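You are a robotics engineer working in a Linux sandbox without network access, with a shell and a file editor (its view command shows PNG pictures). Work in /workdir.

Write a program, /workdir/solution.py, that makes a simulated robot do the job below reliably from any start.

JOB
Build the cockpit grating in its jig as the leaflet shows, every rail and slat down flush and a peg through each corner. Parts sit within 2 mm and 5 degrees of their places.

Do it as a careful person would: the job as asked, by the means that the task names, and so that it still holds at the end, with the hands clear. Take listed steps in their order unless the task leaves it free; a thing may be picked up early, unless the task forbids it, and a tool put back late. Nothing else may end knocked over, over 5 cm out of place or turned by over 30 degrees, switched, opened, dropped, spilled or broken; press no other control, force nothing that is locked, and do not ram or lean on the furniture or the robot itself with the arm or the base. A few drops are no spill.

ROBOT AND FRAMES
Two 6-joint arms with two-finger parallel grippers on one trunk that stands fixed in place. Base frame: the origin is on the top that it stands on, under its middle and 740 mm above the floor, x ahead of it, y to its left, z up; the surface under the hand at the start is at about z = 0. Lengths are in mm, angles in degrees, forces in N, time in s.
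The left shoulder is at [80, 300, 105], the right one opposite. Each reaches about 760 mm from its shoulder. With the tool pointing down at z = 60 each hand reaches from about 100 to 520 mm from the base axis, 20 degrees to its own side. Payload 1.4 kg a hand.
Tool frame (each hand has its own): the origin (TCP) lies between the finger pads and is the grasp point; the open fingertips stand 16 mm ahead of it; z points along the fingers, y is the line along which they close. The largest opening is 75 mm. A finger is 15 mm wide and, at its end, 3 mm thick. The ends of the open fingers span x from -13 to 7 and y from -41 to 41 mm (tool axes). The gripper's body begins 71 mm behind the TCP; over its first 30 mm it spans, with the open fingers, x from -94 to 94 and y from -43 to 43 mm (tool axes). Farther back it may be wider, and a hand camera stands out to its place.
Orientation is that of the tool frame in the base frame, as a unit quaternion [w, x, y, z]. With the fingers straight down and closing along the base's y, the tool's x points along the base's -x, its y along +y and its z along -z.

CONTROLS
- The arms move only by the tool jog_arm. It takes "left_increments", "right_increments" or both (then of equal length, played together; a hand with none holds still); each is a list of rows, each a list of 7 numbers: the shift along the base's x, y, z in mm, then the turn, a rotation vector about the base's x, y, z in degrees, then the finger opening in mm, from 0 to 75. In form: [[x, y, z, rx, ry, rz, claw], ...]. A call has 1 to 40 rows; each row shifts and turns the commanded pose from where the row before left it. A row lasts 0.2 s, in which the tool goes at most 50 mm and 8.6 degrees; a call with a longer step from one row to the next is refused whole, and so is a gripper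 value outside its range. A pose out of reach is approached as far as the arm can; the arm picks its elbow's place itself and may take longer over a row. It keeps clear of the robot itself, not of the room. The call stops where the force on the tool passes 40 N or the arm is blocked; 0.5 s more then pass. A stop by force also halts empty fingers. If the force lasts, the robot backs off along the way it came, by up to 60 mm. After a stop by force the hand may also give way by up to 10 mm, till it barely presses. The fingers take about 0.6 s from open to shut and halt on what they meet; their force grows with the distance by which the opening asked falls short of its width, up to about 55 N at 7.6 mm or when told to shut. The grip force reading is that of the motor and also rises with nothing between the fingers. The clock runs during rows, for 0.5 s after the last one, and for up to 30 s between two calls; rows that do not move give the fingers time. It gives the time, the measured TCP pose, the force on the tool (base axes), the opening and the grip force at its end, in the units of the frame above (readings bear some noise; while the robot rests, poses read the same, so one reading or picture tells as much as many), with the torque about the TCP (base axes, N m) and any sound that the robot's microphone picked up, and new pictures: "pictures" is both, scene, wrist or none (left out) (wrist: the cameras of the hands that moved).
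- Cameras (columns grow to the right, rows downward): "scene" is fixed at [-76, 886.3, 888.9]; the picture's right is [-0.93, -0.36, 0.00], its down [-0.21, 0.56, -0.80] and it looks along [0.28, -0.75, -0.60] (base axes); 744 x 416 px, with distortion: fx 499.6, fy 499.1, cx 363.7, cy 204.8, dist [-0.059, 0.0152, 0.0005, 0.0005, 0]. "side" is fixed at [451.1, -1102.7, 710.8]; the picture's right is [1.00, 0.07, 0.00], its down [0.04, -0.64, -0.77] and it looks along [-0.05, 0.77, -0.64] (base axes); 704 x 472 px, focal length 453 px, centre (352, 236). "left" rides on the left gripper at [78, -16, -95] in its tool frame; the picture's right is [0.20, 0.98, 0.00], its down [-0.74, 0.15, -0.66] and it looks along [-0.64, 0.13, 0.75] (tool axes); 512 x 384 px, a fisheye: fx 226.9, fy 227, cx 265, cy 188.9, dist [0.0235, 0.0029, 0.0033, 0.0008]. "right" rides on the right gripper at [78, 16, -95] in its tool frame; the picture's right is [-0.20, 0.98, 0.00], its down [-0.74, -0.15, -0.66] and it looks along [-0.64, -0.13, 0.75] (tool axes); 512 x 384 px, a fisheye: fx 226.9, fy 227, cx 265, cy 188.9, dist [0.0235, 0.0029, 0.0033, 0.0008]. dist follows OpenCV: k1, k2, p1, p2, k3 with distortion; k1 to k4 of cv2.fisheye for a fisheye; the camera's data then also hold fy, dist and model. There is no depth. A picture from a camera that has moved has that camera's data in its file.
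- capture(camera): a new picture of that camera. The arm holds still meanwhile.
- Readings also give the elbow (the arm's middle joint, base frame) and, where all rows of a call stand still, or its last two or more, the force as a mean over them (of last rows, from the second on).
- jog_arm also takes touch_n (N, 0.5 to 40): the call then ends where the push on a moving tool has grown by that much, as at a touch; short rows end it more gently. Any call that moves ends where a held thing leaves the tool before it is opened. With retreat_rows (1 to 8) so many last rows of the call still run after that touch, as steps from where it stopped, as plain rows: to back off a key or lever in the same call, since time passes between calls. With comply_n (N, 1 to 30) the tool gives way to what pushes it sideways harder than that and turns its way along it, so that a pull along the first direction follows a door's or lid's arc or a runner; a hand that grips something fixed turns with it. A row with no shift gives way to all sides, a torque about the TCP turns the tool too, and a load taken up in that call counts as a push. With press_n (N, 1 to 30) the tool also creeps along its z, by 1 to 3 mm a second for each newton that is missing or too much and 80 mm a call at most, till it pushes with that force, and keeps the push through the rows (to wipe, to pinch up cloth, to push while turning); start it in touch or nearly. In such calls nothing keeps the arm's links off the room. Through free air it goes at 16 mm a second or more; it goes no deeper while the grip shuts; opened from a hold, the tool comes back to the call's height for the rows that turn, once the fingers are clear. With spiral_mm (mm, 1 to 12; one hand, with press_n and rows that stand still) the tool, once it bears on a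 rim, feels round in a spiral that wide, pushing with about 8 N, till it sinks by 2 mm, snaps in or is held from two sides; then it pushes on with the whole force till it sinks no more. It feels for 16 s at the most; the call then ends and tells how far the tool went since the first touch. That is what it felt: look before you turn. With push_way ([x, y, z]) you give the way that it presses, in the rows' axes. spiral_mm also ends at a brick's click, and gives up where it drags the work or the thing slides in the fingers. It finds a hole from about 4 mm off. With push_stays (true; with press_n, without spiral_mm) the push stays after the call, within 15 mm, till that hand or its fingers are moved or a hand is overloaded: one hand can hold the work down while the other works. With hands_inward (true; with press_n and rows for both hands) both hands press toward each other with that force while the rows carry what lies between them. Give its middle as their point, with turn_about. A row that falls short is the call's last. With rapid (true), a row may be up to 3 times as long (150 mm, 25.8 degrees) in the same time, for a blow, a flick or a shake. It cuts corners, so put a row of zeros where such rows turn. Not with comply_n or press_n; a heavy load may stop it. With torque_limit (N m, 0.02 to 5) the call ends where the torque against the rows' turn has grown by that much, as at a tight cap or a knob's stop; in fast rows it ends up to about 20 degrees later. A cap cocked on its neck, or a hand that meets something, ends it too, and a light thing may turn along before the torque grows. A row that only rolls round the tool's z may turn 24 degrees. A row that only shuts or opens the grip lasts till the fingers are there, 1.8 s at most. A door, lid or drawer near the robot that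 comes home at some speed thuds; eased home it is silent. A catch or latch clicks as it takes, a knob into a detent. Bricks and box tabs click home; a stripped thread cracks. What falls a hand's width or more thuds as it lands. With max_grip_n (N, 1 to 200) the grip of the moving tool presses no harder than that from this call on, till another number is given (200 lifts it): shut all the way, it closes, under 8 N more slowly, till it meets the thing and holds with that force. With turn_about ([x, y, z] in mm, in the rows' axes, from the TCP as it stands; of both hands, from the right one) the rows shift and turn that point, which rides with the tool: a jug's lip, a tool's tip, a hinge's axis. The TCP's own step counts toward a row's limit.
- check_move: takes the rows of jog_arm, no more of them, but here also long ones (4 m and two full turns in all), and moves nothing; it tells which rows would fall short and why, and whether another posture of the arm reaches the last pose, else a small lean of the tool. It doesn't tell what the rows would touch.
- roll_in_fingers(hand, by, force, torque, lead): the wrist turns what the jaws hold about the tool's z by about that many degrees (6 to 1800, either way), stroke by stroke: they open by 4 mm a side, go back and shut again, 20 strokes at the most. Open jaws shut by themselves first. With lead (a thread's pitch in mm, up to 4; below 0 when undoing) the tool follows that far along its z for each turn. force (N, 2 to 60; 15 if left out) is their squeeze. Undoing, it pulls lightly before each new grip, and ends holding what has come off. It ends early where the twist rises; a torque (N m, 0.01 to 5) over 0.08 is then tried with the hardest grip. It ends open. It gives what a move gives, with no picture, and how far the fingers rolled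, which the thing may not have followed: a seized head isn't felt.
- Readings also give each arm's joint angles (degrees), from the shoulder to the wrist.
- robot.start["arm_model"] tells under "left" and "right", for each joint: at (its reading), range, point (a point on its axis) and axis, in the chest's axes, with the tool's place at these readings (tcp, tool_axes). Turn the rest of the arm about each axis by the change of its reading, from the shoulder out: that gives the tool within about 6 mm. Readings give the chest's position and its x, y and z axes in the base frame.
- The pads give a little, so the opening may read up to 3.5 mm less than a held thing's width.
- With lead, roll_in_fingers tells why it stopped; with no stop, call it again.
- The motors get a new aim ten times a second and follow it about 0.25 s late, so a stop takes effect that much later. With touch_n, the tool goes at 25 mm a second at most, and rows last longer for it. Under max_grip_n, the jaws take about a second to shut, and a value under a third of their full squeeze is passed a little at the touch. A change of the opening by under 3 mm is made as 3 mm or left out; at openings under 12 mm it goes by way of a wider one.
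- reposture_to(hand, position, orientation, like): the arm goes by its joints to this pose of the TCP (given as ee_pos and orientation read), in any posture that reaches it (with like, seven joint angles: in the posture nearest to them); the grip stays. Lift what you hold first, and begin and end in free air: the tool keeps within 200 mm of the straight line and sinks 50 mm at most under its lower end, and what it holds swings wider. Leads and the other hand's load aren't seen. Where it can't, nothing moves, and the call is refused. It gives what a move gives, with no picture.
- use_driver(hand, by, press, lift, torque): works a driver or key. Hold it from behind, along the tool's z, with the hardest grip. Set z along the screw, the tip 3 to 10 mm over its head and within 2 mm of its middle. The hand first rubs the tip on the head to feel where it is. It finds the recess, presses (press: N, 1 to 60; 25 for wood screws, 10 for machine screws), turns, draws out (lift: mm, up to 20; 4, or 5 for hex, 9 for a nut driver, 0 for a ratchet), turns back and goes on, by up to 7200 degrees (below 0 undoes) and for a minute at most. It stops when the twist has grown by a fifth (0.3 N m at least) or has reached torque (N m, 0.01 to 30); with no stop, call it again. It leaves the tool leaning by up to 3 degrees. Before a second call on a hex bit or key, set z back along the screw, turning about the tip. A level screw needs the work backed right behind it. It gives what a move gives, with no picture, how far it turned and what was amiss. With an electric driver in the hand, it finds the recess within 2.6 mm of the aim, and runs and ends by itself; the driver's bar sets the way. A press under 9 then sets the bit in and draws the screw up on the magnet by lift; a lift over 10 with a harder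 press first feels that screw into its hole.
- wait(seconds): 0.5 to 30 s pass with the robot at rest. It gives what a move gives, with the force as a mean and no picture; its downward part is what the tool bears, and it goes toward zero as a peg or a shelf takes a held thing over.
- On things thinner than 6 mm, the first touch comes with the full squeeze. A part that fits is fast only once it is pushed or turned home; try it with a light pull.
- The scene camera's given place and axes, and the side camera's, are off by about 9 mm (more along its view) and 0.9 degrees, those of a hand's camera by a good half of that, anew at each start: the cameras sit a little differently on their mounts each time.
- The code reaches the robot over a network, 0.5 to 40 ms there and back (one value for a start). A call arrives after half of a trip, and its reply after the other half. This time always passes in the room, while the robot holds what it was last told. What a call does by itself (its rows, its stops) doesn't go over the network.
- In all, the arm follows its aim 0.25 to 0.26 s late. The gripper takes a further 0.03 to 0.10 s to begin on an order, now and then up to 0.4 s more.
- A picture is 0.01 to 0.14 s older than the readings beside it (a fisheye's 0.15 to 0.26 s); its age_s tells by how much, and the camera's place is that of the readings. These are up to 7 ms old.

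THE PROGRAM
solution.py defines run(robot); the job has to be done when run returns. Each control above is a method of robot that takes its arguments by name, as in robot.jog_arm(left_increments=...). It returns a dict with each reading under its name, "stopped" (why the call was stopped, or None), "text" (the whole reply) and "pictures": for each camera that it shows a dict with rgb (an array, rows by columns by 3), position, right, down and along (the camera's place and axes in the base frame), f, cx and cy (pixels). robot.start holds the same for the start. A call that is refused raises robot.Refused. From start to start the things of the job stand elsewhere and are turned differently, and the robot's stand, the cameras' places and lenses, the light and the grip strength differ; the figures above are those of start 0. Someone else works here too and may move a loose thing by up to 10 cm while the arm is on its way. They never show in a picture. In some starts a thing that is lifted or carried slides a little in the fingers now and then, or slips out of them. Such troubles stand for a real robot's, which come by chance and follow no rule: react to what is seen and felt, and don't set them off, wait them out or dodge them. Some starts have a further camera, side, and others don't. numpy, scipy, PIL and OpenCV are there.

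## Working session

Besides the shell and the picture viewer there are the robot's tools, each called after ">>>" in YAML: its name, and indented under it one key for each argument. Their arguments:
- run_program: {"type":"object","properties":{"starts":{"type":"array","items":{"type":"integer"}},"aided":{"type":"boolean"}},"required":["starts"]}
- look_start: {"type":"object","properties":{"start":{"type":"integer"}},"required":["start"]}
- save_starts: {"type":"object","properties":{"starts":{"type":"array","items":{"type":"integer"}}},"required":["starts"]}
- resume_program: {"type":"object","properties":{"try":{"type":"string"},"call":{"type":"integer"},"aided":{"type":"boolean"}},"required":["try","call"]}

Start 0 reads:
time_s: 0.0
left_ee_pos: [396.7, 296.1, 114.9]
left_orientation: [-0.009, -0.001, 1.0, -0.003]
left_contact_force: [0.9, -0.8, 0.4]
left_moment: [0.01, 0.03, 0.0]
left_grip_width: 74.9
left_finger_force: 0.1
left_joint angles: [0.5, 25.3, 0.0, 76.0, 79.6, 89.7, 0.5]
left_elbow: [193.0, 298.9, 344.0]
right_ee_pos: [189.3, -628.2, 118.1]
right_orientation: [0.001, 0.002, 1.0, -0.004]
right_contact_force: [1.0, -0.5, -0.2]
right_moment: [0.0, -0.01, 0.02]
right_grip_width: 74.9
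right_finger_force: 0.0
right_joint angles: [-62.1, 21.6, 0.0, 80.3, 77.6, 90.2, -61.9]
right_elbow: [115.0, -404.0, 350.1]
chest position: [0.0, 0.0, 105.1]
chest axes: [[1.0, 0.0, 0.0], [0.0, 1.0, 0.0], [0.0, 0.0, 1.0]]
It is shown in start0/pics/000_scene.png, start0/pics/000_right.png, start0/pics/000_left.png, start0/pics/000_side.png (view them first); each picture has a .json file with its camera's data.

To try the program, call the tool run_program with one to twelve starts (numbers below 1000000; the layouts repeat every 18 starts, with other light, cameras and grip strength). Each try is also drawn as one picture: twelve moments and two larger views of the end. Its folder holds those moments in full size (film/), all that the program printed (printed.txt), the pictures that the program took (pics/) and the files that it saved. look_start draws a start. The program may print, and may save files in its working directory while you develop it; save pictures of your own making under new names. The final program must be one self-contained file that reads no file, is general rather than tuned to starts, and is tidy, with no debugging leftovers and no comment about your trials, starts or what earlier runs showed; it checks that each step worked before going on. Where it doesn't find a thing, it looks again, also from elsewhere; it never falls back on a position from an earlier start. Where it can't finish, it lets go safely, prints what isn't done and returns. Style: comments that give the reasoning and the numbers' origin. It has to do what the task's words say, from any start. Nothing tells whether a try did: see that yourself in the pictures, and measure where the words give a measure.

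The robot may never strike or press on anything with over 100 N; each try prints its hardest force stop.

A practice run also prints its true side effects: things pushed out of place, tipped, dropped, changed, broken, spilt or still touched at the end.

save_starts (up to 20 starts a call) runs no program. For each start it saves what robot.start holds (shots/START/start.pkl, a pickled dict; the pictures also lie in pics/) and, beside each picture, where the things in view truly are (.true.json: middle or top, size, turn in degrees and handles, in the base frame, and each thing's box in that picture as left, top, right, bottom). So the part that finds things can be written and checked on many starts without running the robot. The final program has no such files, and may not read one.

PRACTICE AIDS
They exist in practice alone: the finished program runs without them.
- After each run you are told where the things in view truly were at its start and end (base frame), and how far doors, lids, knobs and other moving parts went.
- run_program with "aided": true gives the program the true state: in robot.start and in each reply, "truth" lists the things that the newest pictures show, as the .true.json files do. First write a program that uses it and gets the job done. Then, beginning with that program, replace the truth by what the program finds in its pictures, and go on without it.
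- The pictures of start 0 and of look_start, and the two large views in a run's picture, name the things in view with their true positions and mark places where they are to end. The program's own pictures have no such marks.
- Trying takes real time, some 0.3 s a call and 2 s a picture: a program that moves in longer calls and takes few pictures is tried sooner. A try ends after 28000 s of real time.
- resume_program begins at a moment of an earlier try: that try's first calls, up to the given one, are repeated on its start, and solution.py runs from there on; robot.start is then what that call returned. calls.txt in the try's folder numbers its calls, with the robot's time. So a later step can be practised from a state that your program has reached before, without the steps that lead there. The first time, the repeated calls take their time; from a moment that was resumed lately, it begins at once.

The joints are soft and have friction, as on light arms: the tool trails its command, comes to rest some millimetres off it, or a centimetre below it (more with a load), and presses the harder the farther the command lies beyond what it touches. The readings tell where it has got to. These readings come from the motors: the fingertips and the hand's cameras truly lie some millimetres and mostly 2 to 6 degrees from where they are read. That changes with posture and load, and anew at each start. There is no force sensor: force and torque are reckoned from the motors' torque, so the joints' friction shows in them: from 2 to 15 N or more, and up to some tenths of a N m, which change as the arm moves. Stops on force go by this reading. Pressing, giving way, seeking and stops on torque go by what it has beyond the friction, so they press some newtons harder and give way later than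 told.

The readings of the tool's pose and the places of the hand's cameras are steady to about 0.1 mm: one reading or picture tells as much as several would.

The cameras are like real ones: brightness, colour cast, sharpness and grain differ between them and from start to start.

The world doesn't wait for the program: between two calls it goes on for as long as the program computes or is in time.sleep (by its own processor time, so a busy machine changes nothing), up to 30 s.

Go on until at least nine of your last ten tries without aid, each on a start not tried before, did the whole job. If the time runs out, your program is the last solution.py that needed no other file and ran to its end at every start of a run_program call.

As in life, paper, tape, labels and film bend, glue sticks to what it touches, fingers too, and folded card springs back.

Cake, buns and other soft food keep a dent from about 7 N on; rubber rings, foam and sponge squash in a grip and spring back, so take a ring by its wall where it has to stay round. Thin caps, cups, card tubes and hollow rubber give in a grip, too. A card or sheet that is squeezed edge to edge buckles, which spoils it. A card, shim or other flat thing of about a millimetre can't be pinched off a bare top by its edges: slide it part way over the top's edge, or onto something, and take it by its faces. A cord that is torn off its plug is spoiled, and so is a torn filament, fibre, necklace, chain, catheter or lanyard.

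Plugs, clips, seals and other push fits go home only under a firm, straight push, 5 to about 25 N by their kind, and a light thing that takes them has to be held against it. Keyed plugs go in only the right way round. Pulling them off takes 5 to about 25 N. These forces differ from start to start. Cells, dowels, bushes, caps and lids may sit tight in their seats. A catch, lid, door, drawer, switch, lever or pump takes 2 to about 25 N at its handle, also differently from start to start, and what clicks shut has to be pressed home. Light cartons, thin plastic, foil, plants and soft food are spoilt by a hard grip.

```bash
cd /workdir; ls -laR . | head -50; nproc; free -g; python3 -c "import cv2, numpy, scipy; print(cv2.__version__, numpy.__version__, scipy.__version__)"; pip list 2>/dev/null
```

```text
.:
total 16
drwxr-xr-x  4 agent agent 4096 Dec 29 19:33 .
drwxr-xr-x 22 root  root  4096 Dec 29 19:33 ..
drwxr-xr-x  2 agent agent 4096 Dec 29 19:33 pics
drwxr-xr-x  3 agent agent 4096 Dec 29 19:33 start0

./pics:
total 8
drwxr-xr-x 2 agent agent 4096 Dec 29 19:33 .
drwxr-xr-x 4 agent agent 4096 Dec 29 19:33 ..

./start0:
total 12
drwxr-xr-x 3 agent agent 4096 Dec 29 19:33 .
drwxr-xr-x 4 agent agent 4096 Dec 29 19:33 ..
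drwxr-xr-x 2 agent agent 4096 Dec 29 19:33 pics

./start0/pics:
total 1452
drwxr-xr-x 2 agent agent   4096 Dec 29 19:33 .
drwxr-xr-x 3 agent agent   4096 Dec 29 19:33 ..
-rw-r--r-- 1 agent agent    270 Jan  1  1970 000_left.json
-rw-r--r-- 1 agent agent 246046 Jan  1  1970 000_left.png
-rw-r--r-- 1 agent agent    270 Jan  1  1970 000_right.json
-rw-r--r-- 1 agent agent 316528 Jan  1  1970 000_right.png
-rw-r--r-- 1 agent agent    273 Jan  1  1970 000_scene.json
-rw-r--r-- 1 agent agent 403407 Jan  1  1970 000_scene.png
-rw-r--r-- 1 agent agent    195 Jan  1  1970 000_side.json
-rw-r--r-- 1 agent agent 485126 Jan  1  1970 000_side.png
2
               total        used        free      shared  buff/cache   available
Mem:               3           0           3           0           0           3
Swap:              0           0           0
4.12.0 2.3.5 1.16.1
```

View /workdir/start0/pics/000_scene.png

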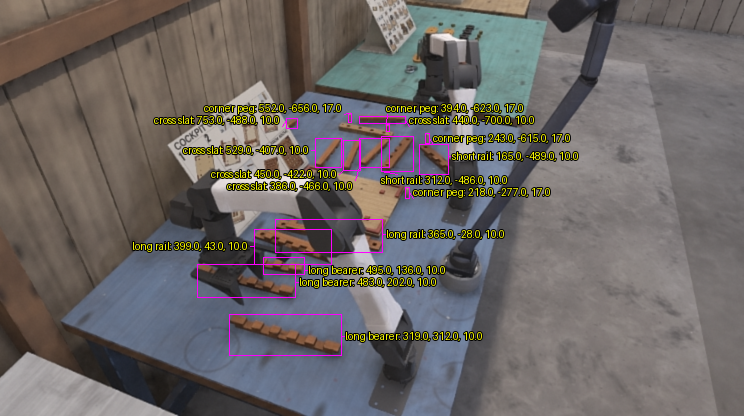

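View /workdir/start0/pics/000_side.png

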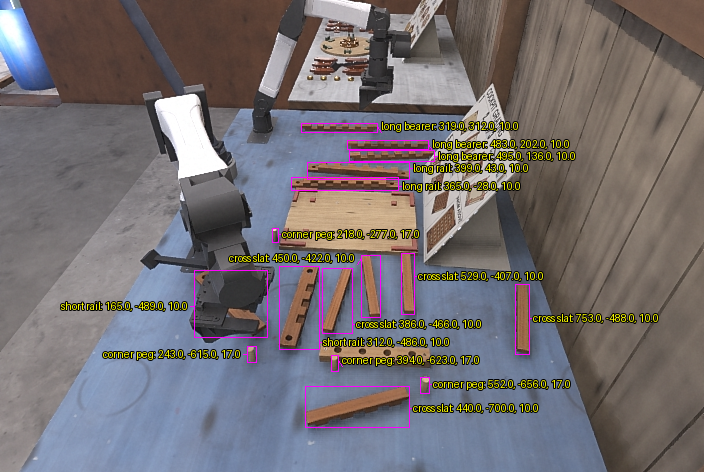

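View /workdir/start0/pics/000_left.png

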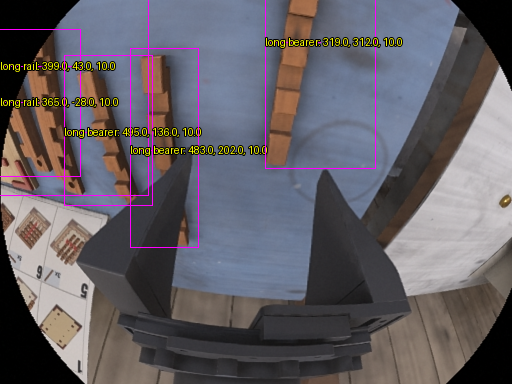

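View /workdir/start0/pics/000_right.png

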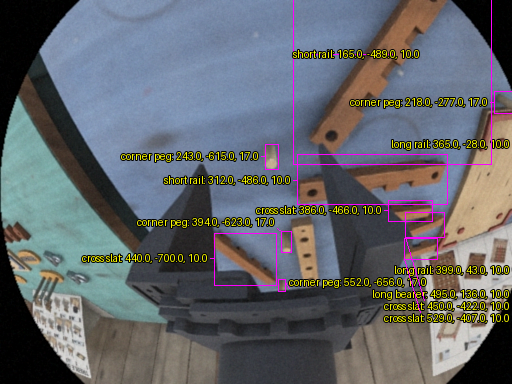

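>>> save_starts:
  starts: [0,1,2,3,4,5,6,7,8,9,10,11,12,13,14,15,16,17]

```text
shots/0: start.pkl, pics/000_scene.true.json, pics/000_right.true.json, pics/000_left.true.json, pics/000_side.true.json
shots/1: start.pkl, pics/000_scene.true.json, pics/000_right.true.json, pics/000_left.true.json, pics/000_side.true.json
shots/2: start.pkl, pics/000_scene.true.json, pics/000_right.true.json, pics/000_left.true.json, pics/000_side.true.json
shots/3: start.pkl, pics/000_scene.true.json, pics/000_right.true.json, pics/000_left.true.json, pics/000_side.true.json
shots/4: start.pkl, pics/000_scene.true.json, pics/000_right.true.json, pics/000_left.true.json, pics/000_side.true.json
shots/5: start.pkl, pics/000_scene.true.json, pics/000_right.true.json, pics/000_left.true.json, pics/000_side.true.json
shots/6: start.pkl, pics/000_scene.true.json, pics/000_right.true.json, pics/000_left.true.json, pics/000_side.true.json
shots/7: start.pkl, pics/000_scene.true.json, pics/000_right.true.json, pics/000_left.true.json, pics/000_side.true.json
shots/8: start.pkl, pics/000_scene.true.json, pics/000_right.true.json, pics/000_left.true.json, pics/000_side.true.json
shots/9: start.pkl, pics/000_scene.true.json, pics/000_right.true.json, pics/000_left.true.json, pics/000_side.true.json
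shots/10: start.pkl, pics/000_scene.true.json, pics/000_right.true.json, pics/000_left.true.json, pics/000_side.true.json
shots/11: start.pkl, pics/000_scene.true.json, pics/000_right.true.json, pics/000_left.true.json, pics/000_side.true.json
shots/12: start.pkl, pics/000_scene.true.json, pics/000_right.true.json, pics/000_left.true.json, pics/000_side.true.json
shots/13: start.pkl, pics/000_scene.true.json, pics/000_right.true.json, pics/000_left.true.json, pics/000_side.true.json
shots/14: start.pkl, pics/000_scene.true.json, pics/000_right.true.json, pics/000_left.true.json, pics/000_side.true.json
shots/15: start.pkl, pics/000_scene.true.json, pics/000_right.true.json, pics/000_left.true.json, pics/000_side.true.json
shots/16: start.pkl, pics/000_scene.true.json, pics/000_right.true.json, pics/000_left.true.json, pics/000_side.true.json
shots/17: start.pkl, pics/000_scene.true.json, pics/000_right.true.json, pics/000_left.true.json, pics/000_side.true.json
```

```bash
cd /workdir; cat start0/pics/*.json; echo; which gcc g++ cc clang; python3 --version; python3 -c "import torch" ; python3 -c "import numba"; python3 -c "import sklearn"; python3 -c "import matplotlib"; df -h /workdir; lscpu | head -40
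```

```text
{"position": [320.9, 281.5, 210.9], "right": [-0.2034, 0.9791, -0.0034], "down": [0.7494, 0.1579, 0.643], "along": [0.6301, 0.1282, -0.7659], "f": 226.9, "cx": 265.0, "cy": 188.9, "fy": 227.0, "dist": [0.0235, 0.0029, 0.0033, 0.0008], "model": "fisheye", "age_s": 0.162}{"position": [110.7, -610.8, 212.0], "right": [0.2067, 0.9784, -0.01], "down": [0.7375, -0.149, 0.6587], "along": [0.6429, -0.1435, -0.7524], "f": 226.9, "cx": 265.0, "cy": 188.9, "fy": 227.0, "dist": [0.0235, 0.0029, 0.0033, 0.0008], "model": "fisheye", "age_s": 0.179}{"position": [-76.0, 886.3, 888.9], "right": [-0.9342, -0.3568, 0.0], "down": [-0.2149, 0.5625, -0.7984], "along": [0.2849, -0.7458, -0.6022], "f": 499.6, "cx": 363.7, "cy": 204.8, "fy": 499.1, "dist": [-0.059, 0.0152, 0.0005, 0.0005, 0], "model": "radial", "age_s": 0.093}{"position": [451.1, -1102.7, 710.8], "right": [0.9978, 0.0667, 0.0], "down": [0.0426, -0.6376, -0.7692], "along": [-0.0513, 0.7675, -0.639], "f": 453.1, "cx": 352.0, "cy": 236.0, "age_s": 0.115}
Python 3.13.15
Filesystem      Size  Used Avail Use% Mounted on
/dev/vda        252G  1.4G   80G   2% /which: no gcc in (/usr/local/sbin:/usr/local/bin:/usr/sbin:/usr/bin:/sbin:/bin)
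which: no g++ in (/usr/local/sbin:/usr/local/bin:/usr/sbin:/usr/bin:/sbin:/bin)
which: no cc in (/usr/local/sbin:/usr/local/bin:/usr/sbin:/usr/bin:/sbin:/bin)
which: no clang in (/usr/local/sbin:/usr/local/bin:/usr/sbin:/usr/bin:/sbin:/bin)
Traceback (most recent call last):
  File "<string>", line 1, in <module>
    import torch
ModuleNotFoundError: No module named 'torch'
Traceback (most recent call last):
  File "<string>", line 1, in <module>
    import numba
ModuleNotFoundError: No module named 'numba'
Traceback (most recent call last):
  File "<string>", line 1, in <module>
    import sklearn
ModuleNotFoundError: No module named 'sklearn'
Traceback (most recent call last):
  File "<string>", line 1, in <module>
    import matplotlib
ModuleNotFoundError: No module named 'matplotlib'
bash: lscpu: command not found
```

```bash
cd /workdir; ls -R shots/0; python3 -c "
import pickle,json
s=pickle.load(open('shots/0/start.pkl','rb'))
for k,v in s.items():
    if k=='pictures':
        for c,p in v.items(): print(c,{a:(b if a!='rgb' else b.shape) for a,b in p.items()})
    else: print(k,':',v)
"; cat shots/0/pics/000_side.true.json; ls shots/*/pics/*side.png; python3 -c "
import sys,site,os
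for p in site.getsitepackages(): print(p, os.listdir(p))"
```

```text
shots/0:
pics
start.pkl

shots/0/pics:
000_left.json
000_left.png
000_left.true.json
000_right.json
000_right.png
000_right.true.json
000_scene.json
000_scene.png
000_scene.true.json
000_side.json
000_side.png
000_side.true.json
stopped : None
text : time_s: 0.0
left_ee_pos: [396.7, 296.1, 114.9]
left_orientation: [-0.009, -0.001, 1.0, -0.003]
left_contact_force: [0.9, -0.8, 0.4]
left_moment: [0.01, 0.03, 0.0]
left_grip_width: 74.9
left_finger_force: 0.1
left_joint angles: [0.5, 25.3, 0.0, 76.0, 79.6, 89.7, 0.5]
left_elbow: [193.0, 298.9, 344.0]
right_ee_pos: [189.3, -628.2, 118.1]
right_orientation: [0.001, 0.002, 1.0, -0.004]
right_contact_force: [1.0, -0.5, -0.2]
right_moment: [0.0, -0.01, 0.02]
right_grip_width: 74.9
right_finger_force: 0.0
right_joint angles: [-62.1, 21.6, 0.0, 80.3, 77.6, 90.2, -61.9]
right_elbow: [115.0, -404.0, 350.1]
chest position: [0.0, 0.0, 105.1]
chest axes: [[1.0, 0.0, 0.0], [0.0, 1.0, 0.0], [0.0, 0.0, 1.0]]
time_s : 0.0
left_ee_pos : [396.7, 296.1, 114.9]
left_orientation : [-0.009, -0.001, 1.0, -0.003]
left_contact_force : [0.9, -0.8, 0.4]
left_moment : [0.01, 0.03, 0.0]
left_grip_width : 74.9
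left_finger_force : 0.1
left_joint angles : [0.5, 25.3, 0.0, 76.0, 79.6, 89.7, 0.5]
left_elbow : [193.0, 298.9, 344.0]
right_ee_pos : [189.3, -628.2, 118.1]
right_orientation : [0.001, 0.002, 1.0, -0.004]
right_contact_force : [1.0, -0.5, -0.2]
right_moment : [0.0, -0.01, 0.02]
right_grip_width : 74.9
right_finger_force : 0.0
right_joint angles : [-62.1, 21.6, 0.0, 80.3, 77.6, 90.2, -61.9]
right_elbow : [115.0, -404.0, 350.1]
chest position : [0.0, 0.0, 105.1]
chest axes : [[1.0, 0.0, 0.0], [0.0, 1.0, 0.0], [0.0, 0.0, 1.0]]
scene {'position': array([-76. , 886.3, 888.9]), 'right': array([-0.9342, -0.3568,  0.    ]), 'down': array([-0.2149,  0.5625, -0.7984]), 'along': array([ 0.2849, -0.7458, -0.6022]), 'f': 499.6, 'cx': 363.7, 'cy': 204.8, 'fy': 499.1, 'dist': array([-0.059 ,  0.0152,  0.0005,  0.0005,  0.    ]), 'model': 'radial', 'age_s': 0.093, 'rgb': (416, 744, 3)}
right {'position': array([ 110.7, -610.8,  212. ]), 'right': array([ 0.2067,  0.9784, -0.01  ]), 'down': array([ 0.7375, -0.149 ,  0.6587]), 'along': array([ 0.6429, -0.1435, -0.7524]), 'f': 226.9, 'cx': 265.0, 'cy': 188.9, 'fy': 227.0, 'dist': array([0.0235, 0.0029, 0.0033, 0.0008]), 'model': 'fisheye', 'age_s': 0.179, 'rgb': (384, 512, 3)}
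left {'position': array([320.9, 281.5, 210.9]), 'right': array([-0.2034,  0.9791, -0.0034]), 'down': array([0.7494, 0.1579, 0.643 ]), 'along': array([ 0.6301,  0.1282, -0.7659]), 'f': 226.9, 'cx': 265.0, 'cy': 188.9, 'fy': 227.0, 'dist': array([0.0235, 0.0029, 0.0033, 0.0008]), 'model': 'fisheye', 'age_s': 0.162, 'rgb': (384, 512, 3)}
side {'position': array([  451.1, -1102.7,   710.8]), 'right': array([0.9978, 0.0667, 0.    ]), 'down': array([ 0.0426, -0.6376, -0.7692]), 'along': array([-0.0513,  0.7675, -0.639 ]), 'f': 453.1, 'cx': 352.0, 'cy': 236.0, 'age_s': 0.115, 'rgb': (472, 704, 3)}
arm_model : {'left': {'at': [0.46, 25.3, 0.0, 76.04, 79.63, 89.69, 0.52], 'range': [[-148.0, 173.0], [-88.0, 118.0], [0.0, 0.0], [2.0, 175.0], [-88.0, 88.0], [2.0, 178.0], [-118.0, 118.0]], 'point': [[60.0, 300.0, -40.9], [80.0, 299.8, 0.0], [80.0, 299.8, 0.0], [192.8, 298.9, 238.7], [444.8, 296.9, 249.4], [483.1, 296.6, 174.7], [443.0, 296.7, 140.1]], 'axis': [[0.0, 0.0, -1.0], [0.0081, 1.0, 0.0], [0.0, 0.0, 0.0], [0.0081, 1.0, 0.0], [0.0081, 1.0, 0.0], [0.9998, -0.0081, -0.0169], [0.0169, 0.0052, 0.9998]], 'slides': [False, False, False, False, False, False, False], 'tcp': [396.8, 296.0, 9.9], 'tool_axes': [[-0.9999, -0.001, 0.017], [-0.0011, 1.0, -0.0052], [-0.0169, -0.0052, -0.9998]]}, 'right': {'at': [-62.09, 21.62, 0.0, 80.33, 77.58, 90.19, -61.93], 'range': [[-148.0, 173.0], [-88.0, 118.0], [0.0, 0.0], [2.0, 175.0], [-88.0, 88.0], [2.0, 178.0], [-118.0, 118.0]], 'point': [[60.0, -300.0, -40.9], [69.4, -317.7, 0.0], [69.4, -317.7, 0.0], [114.9, -403.6, 245.5], [232.9, -626.4, 253.4], [251.7, -661.9, 179.7], [233.2, -627.3, 144.1]], 'axis': [[0.0, 0.0, 1.0], [0.8837, 0.468, 0.0], [0.0, 0.0, 0.0], [0.8837, 0.468, 0.0], [0.8837, 0.468, 0.0], [-0.468, 0.8837, -0.0081], [0.0009, -0.0088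, -1.0]], 'slides': [False, False, False, False, False, False, False], 'tcp': [189.3, -628.3, 13.1], 'tool_axes': [[-1.0, 0.0029, -0.0009], [0.0029, 1.0, -0.0088], [0.0009, -0.0088, -1.0]]}}
{"time_s": 0.0, "things": [{"name": "long rail", "centre": [365.0, -28.0, 10.0], "size": [296.0, 32.0, 20.0], "yaw": -177.0, "tilt": 0, "foot_top_z": [0.0, 20.0], "box": [291, 177, 398, 190]}, {"name": "long rail", "centre": [399.0, 43.0, 10.0], "size": [296.0, 32.0, 20.0], "yaw": -4.0, "tilt": 0, "foot_top_z": [0.0, 20.0], "box": [307, 162, 409, 179]}, {"name": "short rail", "centre": [165.0, -489.0, 10.0], "size": [212.0, 32.0, 20.0], "yaw": -41.0, "tilt": 0, "foot_top_z": [0.0, 20.0], "box": [194, 270, 267, 337]}, {"name": "short rail", "centre": [312.0, -486.0, 10.0], "size": [212.0, 32.0, 20.0], "yaw": -94.0, "tilt": 0, "foot_top_z": [0.0, 20.0], "box": [279, 266, 319, 349]}, {"name": "corner peg", "centre": [218.0, -277.0, 17.0], "size": [12.0, 12.0, 34.0], "yaw": -162.0, "tilt": 0, "foot_top_z": [0.0, 34.0], "box": [272, 228, 278, 242]}, {"name": "corner peg", "centre": [394.0, -623.0, 17.0], "size": [12.0, 12.0, 34.0], "yaw": 140.0, "tilt": 0, "foot_top_z": [0.0, 34.0], "box": [331, 355, 338, 371]}, {"name": "corner peg", "centre": [243.0, -615.0, 17.0], "size": [12.0, 12.0, 34.0], "yaw": 78.0, "tilt": 0, "foot_top_z": [0.0, 34.0], "box": [247, 346, 256, 362]}, {"name": "corner peg", "centre": [552.0, -656.0, 17.0], "size": [12.0, 12.0, 34.0], "yaw": -15.0, "tilt": 0, "foot_top_z": [0.0, 34.0], "box": [420, 377, 429, 393]}, {"name": "long bearer", "centre": [495.0, 136.0, 10.0], "size": [256.0, 20.0, 20.0], "yaw": 7.0, "tilt": 0, "foot_top_z": [0.0, 20.0], "box": [349, 150, 434, 161]}, {"name": "long bearer", "centre": [483.0, 202.0, 10.0], "size": [256.0, 20.0, 20.0], "yaw":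 3.0, "tilt": 0, "foot_top_z": [0.0, 20.0], "box": [347, 140, 428, 149]}, {"name": "long bearer", "centre": [319.0, 312.0, 10.0], "size": [256.0, 20.0, 20.0], "yaw": -177.0, "tilt": 0, "foot_top_z": [0.0, 20.0], "box": [301, 123, 377, 132]}, {"name": "cross slat", "centre": [753.0, -488.0, 10.0], "size": [172.0, 20.0, 20.0], "yaw": 78.0, "tilt": 0, "foot_top_z": [0.0, 20.0], "box": [515, 284, 529, 354]}, {"name": "cross slat", "centre": [440.0, -700.0, 10.0], "size": [172.0, 20.0, 20.0], "yaw": 20.0, "tilt": 0, "foot_top_z": [0.0, 20.0], "box": [305, 386, 409, 427]}, {"name": "cross slat", "centre": [450.0, -422.0, 10.0], "size": [172.0, 20.0, 20.0], "yaw": -81.0, "tilt": 0, "foot_top_z": [0.0, 20.0], "box": [361, 255, 380, 317]}, {"name": "cross slat", "centre": [529.0, -407.0, 10.0], "size": [172.0, 20.0, 20.0], "yaw": 91.0, "tilt": 0, "foot_top_z": [0.0, 20.0], "box": [401, 253, 414, 314]}, {"name": "cross slat", "centre": [386.0, -466.0, 10.0], "size": [172.0, 20.0, 20.0], "yaw": 81.0, "tilt": 0, "foot_top_z": [0.0, 20.0], "box": [322, 268, 352, 333]}]}shots/0/pics/000_side.png
shots/1/pics/000_side.png
shots/10/pics/000_side.png
shots/11/pics/000_side.png
shots/12/pics/000_side.png
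shots/13/pics/000_side.png
shots/14/pics/000_side.png
shots/15/pics/000_side.png
shots/16/pics/000_side.png
shots/17/pics/000_side.png
shots/2/pics/000_side.png
shots/3/pics/000_side.png
shots/4/pics/000_side.png
shots/5/pics/000_side.png
shots/6/pics/000_side.png
shots/7/pics/000_side.png
shots/8/pics/000_side.png
shots/9/pics/000_side.png
```

```bash
cd /workdir; mkdir -p dev; cat > dev/up.py <<'E'
import sys,cv2
def up(src,dst,box=None,s=2):
    im=cv2.imread(src)
    if box: im=im[box[1]:box[3],box[0]:box[2]]
    cv2.imwrite(dst,cv2.resize(im,None,fx=s,fy=s,interpolation=cv2.INTER_CUBIC))
if __name__=='__main__':
    a=sys.argv
    up(a[1],a[2],[int(x) for x in a[4:8]] if len(a)>4 else None,float(a[3]))
E
python3 dev/up.py shots/0/pics/000_side.png dev/a.png 3 150 80 600 450;python3 dev/up.py shots/0/pics/000_scene.png dev/b.png 3 120 60 520 380
```

```text
(no output)
```

View /workdir/dev/a.png

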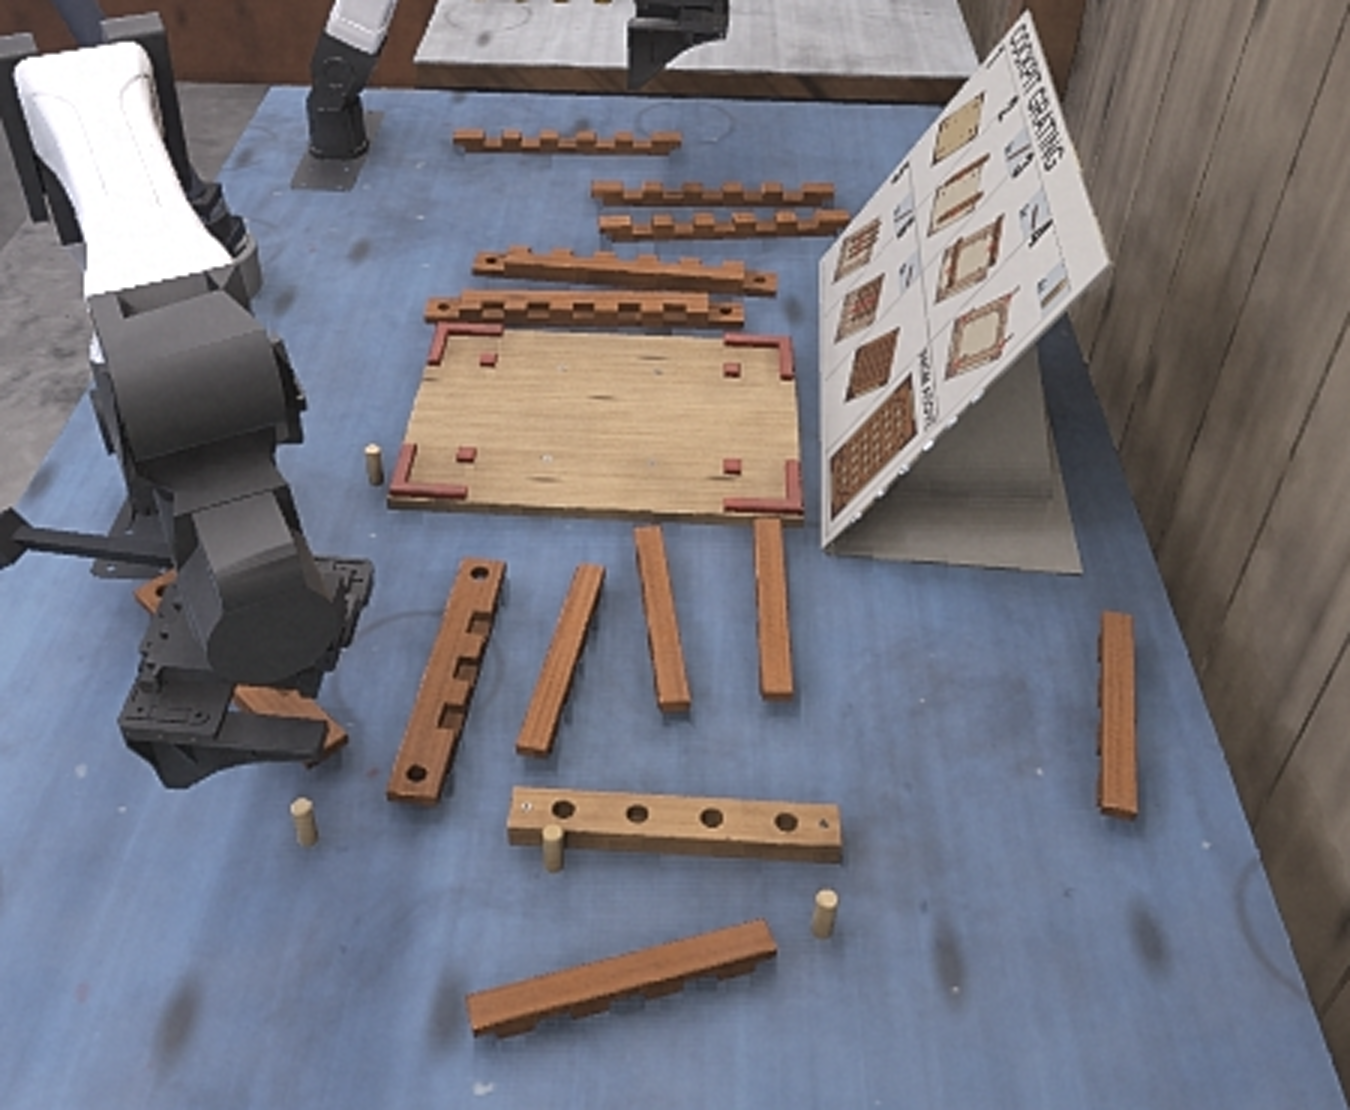

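View /workdir/dev/b.png

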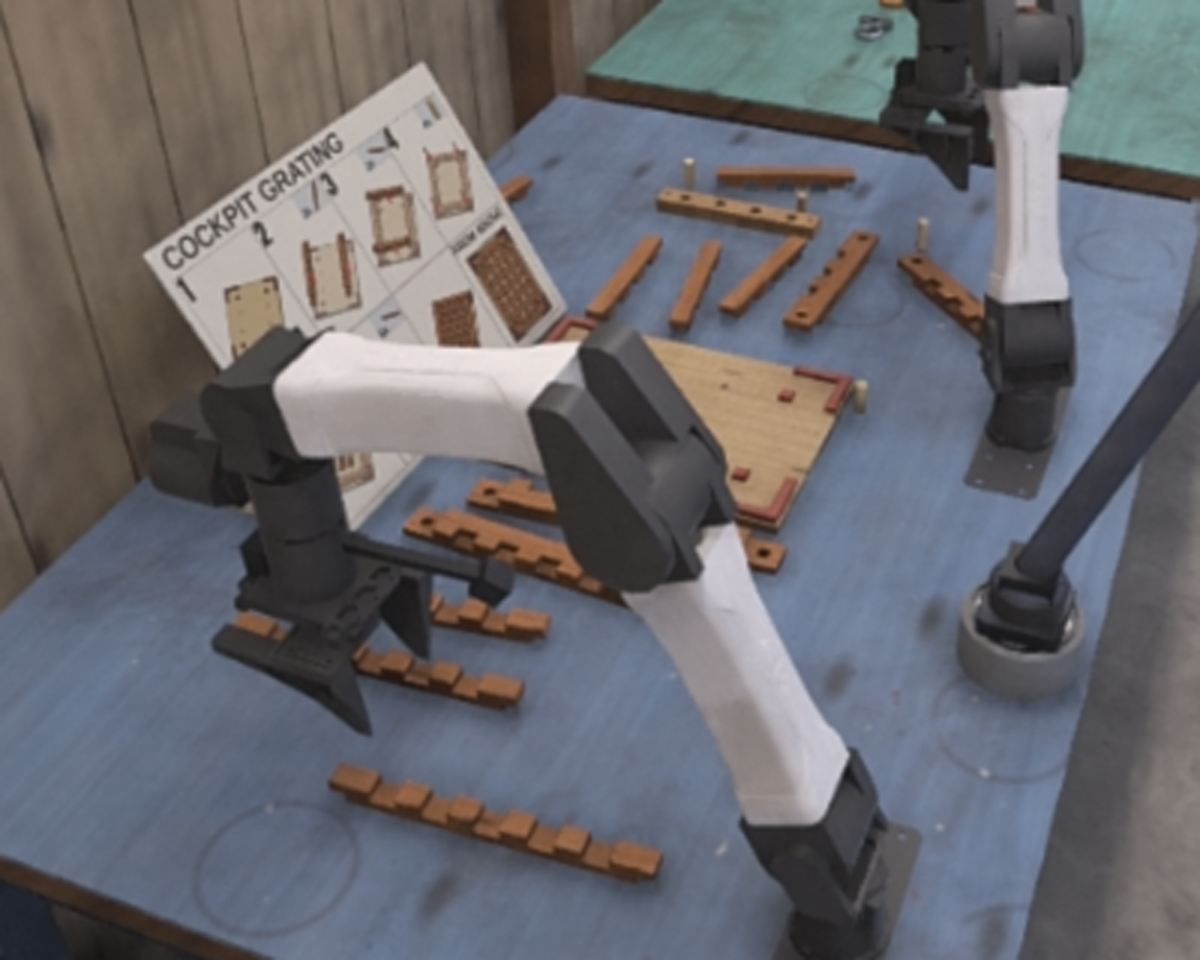

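```bash
cd /workdir; cat > dev/mont.py <<'E'
import sys,cv2,numpy as np
def mont(files,dst,cols=3,w=620,labels=None):
    ims=[]
    for i,f in enumerate(files):
        im=cv2.imread(f) if isinstance(f,str) else f
        im=cv2.resize(im,(w,int(im.shape[0]*w/im.shape[1])),interpolation=cv2.INTER_AREA if w<im.shape[1] else cv2.INTER_CUBIC)
        if labels: cv2.putText(im,str(labels[i]),(5,18),0,0.6,(0,255,255),2)
        ims.append(im)
    h=max(i.shape[0] for i in ims)
    rows=(len(ims)+cols-1)//cols
    out=np.zeros((rows*h,cols*w,3),np.uint8)
    for i,im in enumerate(ims): out[i//cols*h:i//cols*h+im.shape[0],i%cols*w:i%cols*w+w]=im
    cv2.imwrite(dst,out)
E
python3 -c "
import sys; sys.path.insert(0,'dev')
from mont import *
mont([f'shots/{i}/pics/000_side.png' for i in range(1,10)],'dev/a.png',3,600,list(range(1,10)))
mont([f'shots/{i}/pics/000_scene.png' for i in range(1,10)],'dev/b.png',3,600,list(range(1,10)))
import json,pickle
for i in range(18):
    T={}
    for c in ['scene','side','left','right']:
        for t in json.load(open(f'shots/{i}/pics/000_{c}.true.json'))['things']:
            T[(t['name'],tuple(t['centre']))]=t
    s=pickle.load(open(f'shots/{i}/start.pkl','rb'))
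    print(i,s['left_ee_pos'],s['right_ee_pos'],len(T),s['pictures']['scene']['position'],s['pictures']['side']['position'])
    d={}
    for (n,c),t in T.items(): d.setdefault((n,tuple(t['size'])),[]).append('%d,%d,%d/%d'%(*c,t['yaw']))
    for k in sorted(d): print('    ',k,' '.join(d[k]))
"
```

```text
0 [396.7, 296.1, 114.9] [189.3, -628.2, 118.1] 16 [-76.  886.3 888.9] [  451.1 -1102.7   710.8]
     ('corner peg', (12.0, 12.0, 34.0)) 218,-277,17/-162 394,-623,17/140 243,-615,17/78 552,-656,17/-15
     ('cross slat', (172.0, 20.0, 20.0)) 753,-488,10/78 440,-700,10/20 450,-422,10/-81 529,-407,10/91 386,-466,10/81
     ('long bearer', (256.0, 20.0, 20.0)) 495,136,10/7 483,202,10/3 319,312,10/-177
     ('long rail', (296.0, 32.0, 20.0)) 365,-28,10/-177 399,43,10/-4
     ('short rail', (212.0, 32.0, 20.0)) 165,-489,10/-41 312,-486,10/-94
1 [395.1, 295.6, 115.6] [396.9, -295.7, 120.7] 16 [-295.5  526.3  693.2] [ -438.6 -1572.1  1057.9]
     ('corner peg', (12.0, 12.0, 34.0)) 550,-457,17/-19 514,-336,17/97 440,-316,17/110 568,-692,17/-111
     ('cross slat', (172.0, 20.0, 20.0)) 363,-396,11/-100 442,-441,10/-101 250,-641,10/-158 504,-454,10/-90 611,-495,10/86
     ('long bearer', (256.0, 20.0, 20.0)) 479,313,10/-171 337,155,10/4 361,216,10/1
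     ('long rail', (296.0, 32.0, 20.0)) 342,-27,10/180 321,54,10/171
     ('short rail', (212.0, 32.0, 20.0)) 160,-504,10/162 204,-332,10/83
2 [395.8, 295.7, 115.2] [187.5, -628.7, 118.2] 15 [ 603.7 -714.   989.6] [-405.4 -992.4 1585.1]
     ('corner peg', (12.0, 12.0, 34.0)) 570,-390,17/109 483,-545,23/165 420,-667,17/91
     ('cross slat', (172.0, 20.0, 20.0)) 277,-412,10/-85 346,-355,10/-101 415,-364,10/-98 477,-383,10/-81 693,-439,10/105
     ('long bearer', (256.0, 20.0, 20.0)) 430,174,10/1 304,235,10/11 250,342,10/159
     ('long rail', (296.0, 32.0, 20.0)) 243,5,10/177 337,98,10/-1
     ('short rail', (212.0, 32.0, 20.0)) 220,-372,10/87 124,-491,10/-114
3 [395.8, 295.8, 114.8] [189.1, -627.4, 118.1] 16 [-134.5  302.   936.8] [660.5 511.4 931.9]
     ('corner peg', (12.0, 12.0, 34.0)) 414,-548,17/173 107,-414,17/-3 590,-540,17/-178 240,-532,17/162
     ('cross slat', (172.0, 20.0, 20.0)) 368,-438,10/-98 418,-425,10/-87 467,-433,10/-92 692,-439,10/-6 708,-593,10/-60
     ('long bearer', (256.0, 20.0, 20.0)) 369,111,10/2 471,155,10/-1 337,244,10/11
     ('long rail', (296.0, 32.0, 20.0)) 330,-24,10/175 385,45,10/2
     ('short rail', (212.0, 32.0, 20.0)) 196,-323,10/-92 302,-489,10/88
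4 [396.2, 296.1, 110.2] [187.9, -628.2, 118.7] 16 [ -64.5  225.4 1001.9] [ 662.4 -717.1 1002. ]
     ('corner peg', (12.0, 12.0, 34.0)) 561,-656,17/150 510,-319,17/-160 353,-587,17/117 680,-433,17/-111
     ('cross slat', (172.0, 20.0, 20.0)) 335,-469,10/-89 457,-419,10/-99 305,-703,10/72 513,-451,10/-88 569,-463,10/96
     ('long bearer', (256.0, 20.0, 20.0)) 330,239,10/-158 395,153,10/0 537,94,10/-180
     ('long rail', (296.0, 32.0, 20.0)) 253,-33,10/10 406,44,10/1
     ('short rail', (212.0, 32.0, 20.0)) 282,-467,10/-88 161,-522,10/-120
5 [396.7, 295.4, 115.1] [188.7, -628.0, 118.5] 16 [-174.6  700.3 1134.9] [ 517.5 -784.5 1040.2]
     ('corner peg', (12.0, 12.0, 34.0)) 156,-367,17/-108 341,-592,17/-94 576,-549,17/51 597,-515,17/-4
     ('cross slat', (172.0, 20.0, 20.0)) 377,-455,10/-90 417,-422,10/-88 535,-425,10/-95 707,-576,10/110 467,-447,10/88
     ('long bearer', (256.0, 20.0, 20.0)) 336,114,10/0 436,298,10/-174 379,212,10/166
     ('long rail', (296.0, 32.0, 20.0)) 303,-33,10/173 374,42,10/-3
     ('short rail', (212.0, 32.0, 20.0)) 182,-509,10/144 309,-452,10/90
6 [394.7, 295.8, 115.0] [188.2, -628.7, 118.9] 16 [-144.   460.2 1302. ] [  525.7 -1190.8   735.8]
     ('corner peg', (12.0, 12.0, 34.0)) 633,-537,17/-172 443,-453,17/-159 71,-507,17/132 373,-773,17/-40
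     ('cross slat', (172.0, 20.0, 20.0)) 387,-562,10/-92 490,-822,10/-162 488,-496,11/92 693,-687,10/93 548,-510,10/-93
     ('long bearer', (256.0, 20.0, 20.0)) 368,51,10/-176 438,230,10/-163 394,109,10/6
     ('long rail', (296.0, 32.0, 20.0)) 424,-153,10/-180 297,-41,10/-8
     ('short rail', (212.0, 32.0, 20.0)) 99,-448,10/-177 281,-531,10/71
7 [397.8, 296.1, 113.8] [188.1, -628.2, 118.8] 16 [  37.4  296.3 1016.2] [ 575.1 -717.  1015.6]
     ('corner peg', (12.0, 12.0, 34.0)) 119,-407,17/-29 746,-411,17/30 608,-607,17/-40 571,-373,17/115
     ('cross slat', (172.0, 20.0, 20.0)) 386,-429,10/-88 439,-560,10/-4 442,-434,10/89 501,-438,10/-80 381,-648,10/-26
     ('long bearer', (256.0, 20.0, 20.0)) 401,104,10/1 395,153,10/0 591,258,10/109
     ('long rail', (296.0, 32.0, 20.0)) 352,-32,10/-174 392,50,10/1
     ('short rail', (212.0, 32.0, 20.0)) 190,-424,10/-89 311,-460,10/-96
8 [397.7, 295.8, 114.5] [188.1, -627.6, 118.7] 16 [ -537.3 -1266.4  1400.5] [-127.  455.  892.]
     ('corner peg', (12.0, 12.0, 34.0)) 427,-539,17/114 582,-606,17/-115 154,-593,17/99 142,-560,17/177
     ('cross slat', (172.0, 20.0, 20.0)) 249,-411,10/-92 311,-465,10/-79 403,-702,10/34 370,-429,10/95 517,-523,10/-87
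     ('long bearer', (256.0, 20.0, 20.0)) 322,64,10/2 238,113,10/2 278,295,10/-167
     ('long rail', (296.0, 32.0, 20.0)) 219,-50,10/-178 279,11,10/2
     ('short rail', (212.0, 32.0, 20.0)) 0,-477,10/112 186,-425,10/80
9 [396.3, 295.8, 116.0] [187.9, -628.4, 118.9] 16 [-119.3  227.7  919.9] [ 156.  -871.   919.8]
     ('corner peg', (12.0, 12.0, 34.0)) 491,-563,17/-80 317,-694,17/84 524,-483,17/125 339,-560,17/15
     ('cross slat', (172.0, 20.0, 20.0)) 375,-469,10/-92 428,-496,10/-94 646,-606,10/164 430,-727,10/168 663,-532,10/10
     ('long bearer', (256.0, 20.0, 20.0)) 395,52,10/0 384,94,10/3 408,230,10/169
     ('long rail', (296.0, 32.0, 20.0)) 360,-86,10/-6 371,5,10/-1
     ('short rail', (212.0, 32.0, 20.0)) 174,-376,10/-106 269,-468,10/99
10 [398.3, 295.7, 114.5] [397.6, -296.3, 120.3] 16 [-286.3 -712.3 1567.9] [ 496.  -426.1  992.7]
     ('corner peg', (12.0, 12.0, 34.0)) 559,-316,17/-140 580,-249,17/72 409,-52,17/-93 403,-268,17/69
     ('cross slat', (172.0, 20.0, 20.0)) 354,-39,10/-75 688,-106,10/126 462,-24,10/-96 528,-39,10/-91 565,-45,10/-90
     ('long bearer', (256.0, 20.0, 20.0)) 389,514,10/2 400,571,10/6 483,714,10/-47
     ('long rail', (296.0, 32.0, 20.0)) 417,353,10/-178 266,441,10/172
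     ('short rail', (212.0, 32.0, 20.0)) 146,59,10/-97 250,-11,10/110
11 [396.9, 296.4, 115.3] [189.1, -628.3, 118.4] 16 [-258.  754.  889.] [  565.6 -1001.8   703.5]
     ('corner peg', (12.0, 12.0, 34.0)) 216,-309,17/-54 369,-318,17/-58 410,-649,17/58 616,-646,17/-30
     ('cross slat', (172.0, 20.0, 20.0)) 364,-443,10/-97 418,-455,10/-94 465,-428,10/-91 528,-442,10/-98 707,-467,10/79
     ('long bearer', (256.0, 20.0, 20.0)) 398,106,10/1 307,158,10/-4 283,221,10/5
     ('long rail', (296.0, 32.0, 20.0)) 385,-45,10/2 360,45,10/5
     ('short rail', (212.0, 32.0, 20.0)) 223,-469,10/-89 294,-487,10/93
12 [393.2, 295.6, 115.6] [188.7, -628.8, 118.5] 16 [-216.   469.7  833. ] [  717.5 -1222.9  1047. ]
     ('corner peg', (12.0, 12.0, 34.0)) 374,-328,17/-37 238,-384,17/79 667,-527,17/132 417,-383,17/118
     ('cross slat', (172.0, 20.0, 20.0)) 368,-441,10/-94 467,-388,11/81 538,-693,10/-180 515,-445,10/-90 587,-465,10/-78
     ('long bearer', (256.0, 20.0, 20.0)) 413,115,10/-4 270,315,10/-25 357,204,10/0
     ('long rail', (296.0, 32.0, 20.0)) 357,-25,10/173 395,44,10/0
     ('short rail', (212.0, 32.0, 20.0)) 139,-524,10/-160 313,-459,10/90
13 [397.0, 296.6, 125.1] [159.1, -538.8, 122.8] 16 [  -24.5 -1001.3   970.3] [-239.7  343.9  936.9]
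     ('corner peg', (12.0, 12.0, 34.0)) 611,-561,17/89 266,-728,17/-18 535,-368,17/-64 363,-384,17/19
     ('cross slat', (172.0, 20.0, 20.0)) 589,-782,10/-43 411,-494,10/-95 468,-508,10/-96 516,-479,10/-91 565,-495,10/-90
     ('long bearer', (256.0, 20.0, 20.0)) 426,56,10/-2 441,129,10/1 345,207,10/-161
     ('long rail', (296.0, 32.0, 20.0)) 361,-59,10/-179 383,7,10/0
     ('short rail', (212.0, 32.0, 20.0)) 91,-533,10/10 275,-532,10/63
14 [397.0, 295.9, 107.6] [192.2, -626.9, 119.0] 16 [-70.8 477.5 807.4] [-430.4  950.9 1264.4]
     ('corner peg', (12.0, 12.0, 34.0)) 611,-582,17/-22 235,-575,17/88 569,-419,17/104 443,-530,17/32
     ('cross slat', (172.0, 20.0, 20.0)) 150,-370,10/79 395,-455,10/-96 384,-699,10/-5 504,-401,10/90 685,-505,10/-169
     ('long bearer', (256.0, 20.0, 20.0)) 374,134,10/4 395,338,10/169 429,220,10/-1
     ('long rail', (296.0, 32.0, 20.0)) 392,-20,10/-174 402,56,10/180
     ('short rail', (212.0, 32.0, 20.0)) 244,-429,10/-92 324,-426,10/85
15 [396.1, 296.3, 115.4] [397.2, -295.9, 120.5] 16 [  12.3 -838.  1174.4] [-186.5  561.3 1174.3]
     ('corner peg', (12.0, 12.0, 34.0)) 695,-340,17/-149 527,-534,17/171 663,-410,17/-38 518,-219,17/105
     ('cross slat', (172.0, 20.0, 20.0)) 175,-286,10/108 388,-309,10/98 438,-344,10/-89 487,-357,10/89 568,-358,10/-99
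     ('long bearer', (256.0, 20.0, 20.0)) 358,209,10/0 368,265,10/-8 524,367,10/9
     ('long rail', (296.0, 32.0, 20.0)) 380,75,10/175 354,158,10/-1
     ('short rail', (212.0, 32.0, 20.0)) 247,-352,10/-90 307,-371,10/92
16 [396.6, 296.1, 115.4] [189.1, -627.3, 118.9] 16 [-300.3  723.6 1031.3] [ 465.2 -965.4  907. ]
     ('corner peg', (12.0, 12.0, 34.0)) 587,-472,17/38 335,-643,17/96 518,-338,17/-32 458,-533,17/-171
     ('cross slat', (172.0, 20.0, 20.0)) 464,-707,10/-34 177,-371,10/99 431,-423,10/59 530,-462,10/89 662,-527,10/-117
     ('long bearer', (256.0, 20.0, 20.0)) 417,99,10/0 416,173,10/17 488,301,10/167
     ('long rail', (296.0, 32.0, 20.0)) 361,-26,10/-175 394,48,10/0
     ('short rail', (212.0, 32.0, 20.0)) 254,-457,10/-89 338,-458,10/87
17 [397.7, 296.2, 121.9] [397.6, -296.2, 126.5] 16 [-186.6 -819.3 1303.7] [ -31.2 -139.6 1507.9]
     ('corner peg', (12.0, 12.0, 34.0)) 313,-680,17/-60 652,-518,17/-87 355,-733,17/83 349,-532,17/114
     ('cross slat', (172.0, 20.0, 20.0)) 399,-400,10/-95 434,-642,10/-4 456,-446,10/-82 613,-648,10/98 655,-430,10/-18
     ('long bearer', (256.0, 20.0, 20.0)) 273,116,10/1 395,153,10/0 321,235,10/-8
     ('long rail', (296.0, 32.0, 20.0)) 383,-29,10/175 399,53,10/-1
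     ('short rail', (212.0, 32.0, 20.0)) 119,-512,10/-20 290,-422,10/94
```

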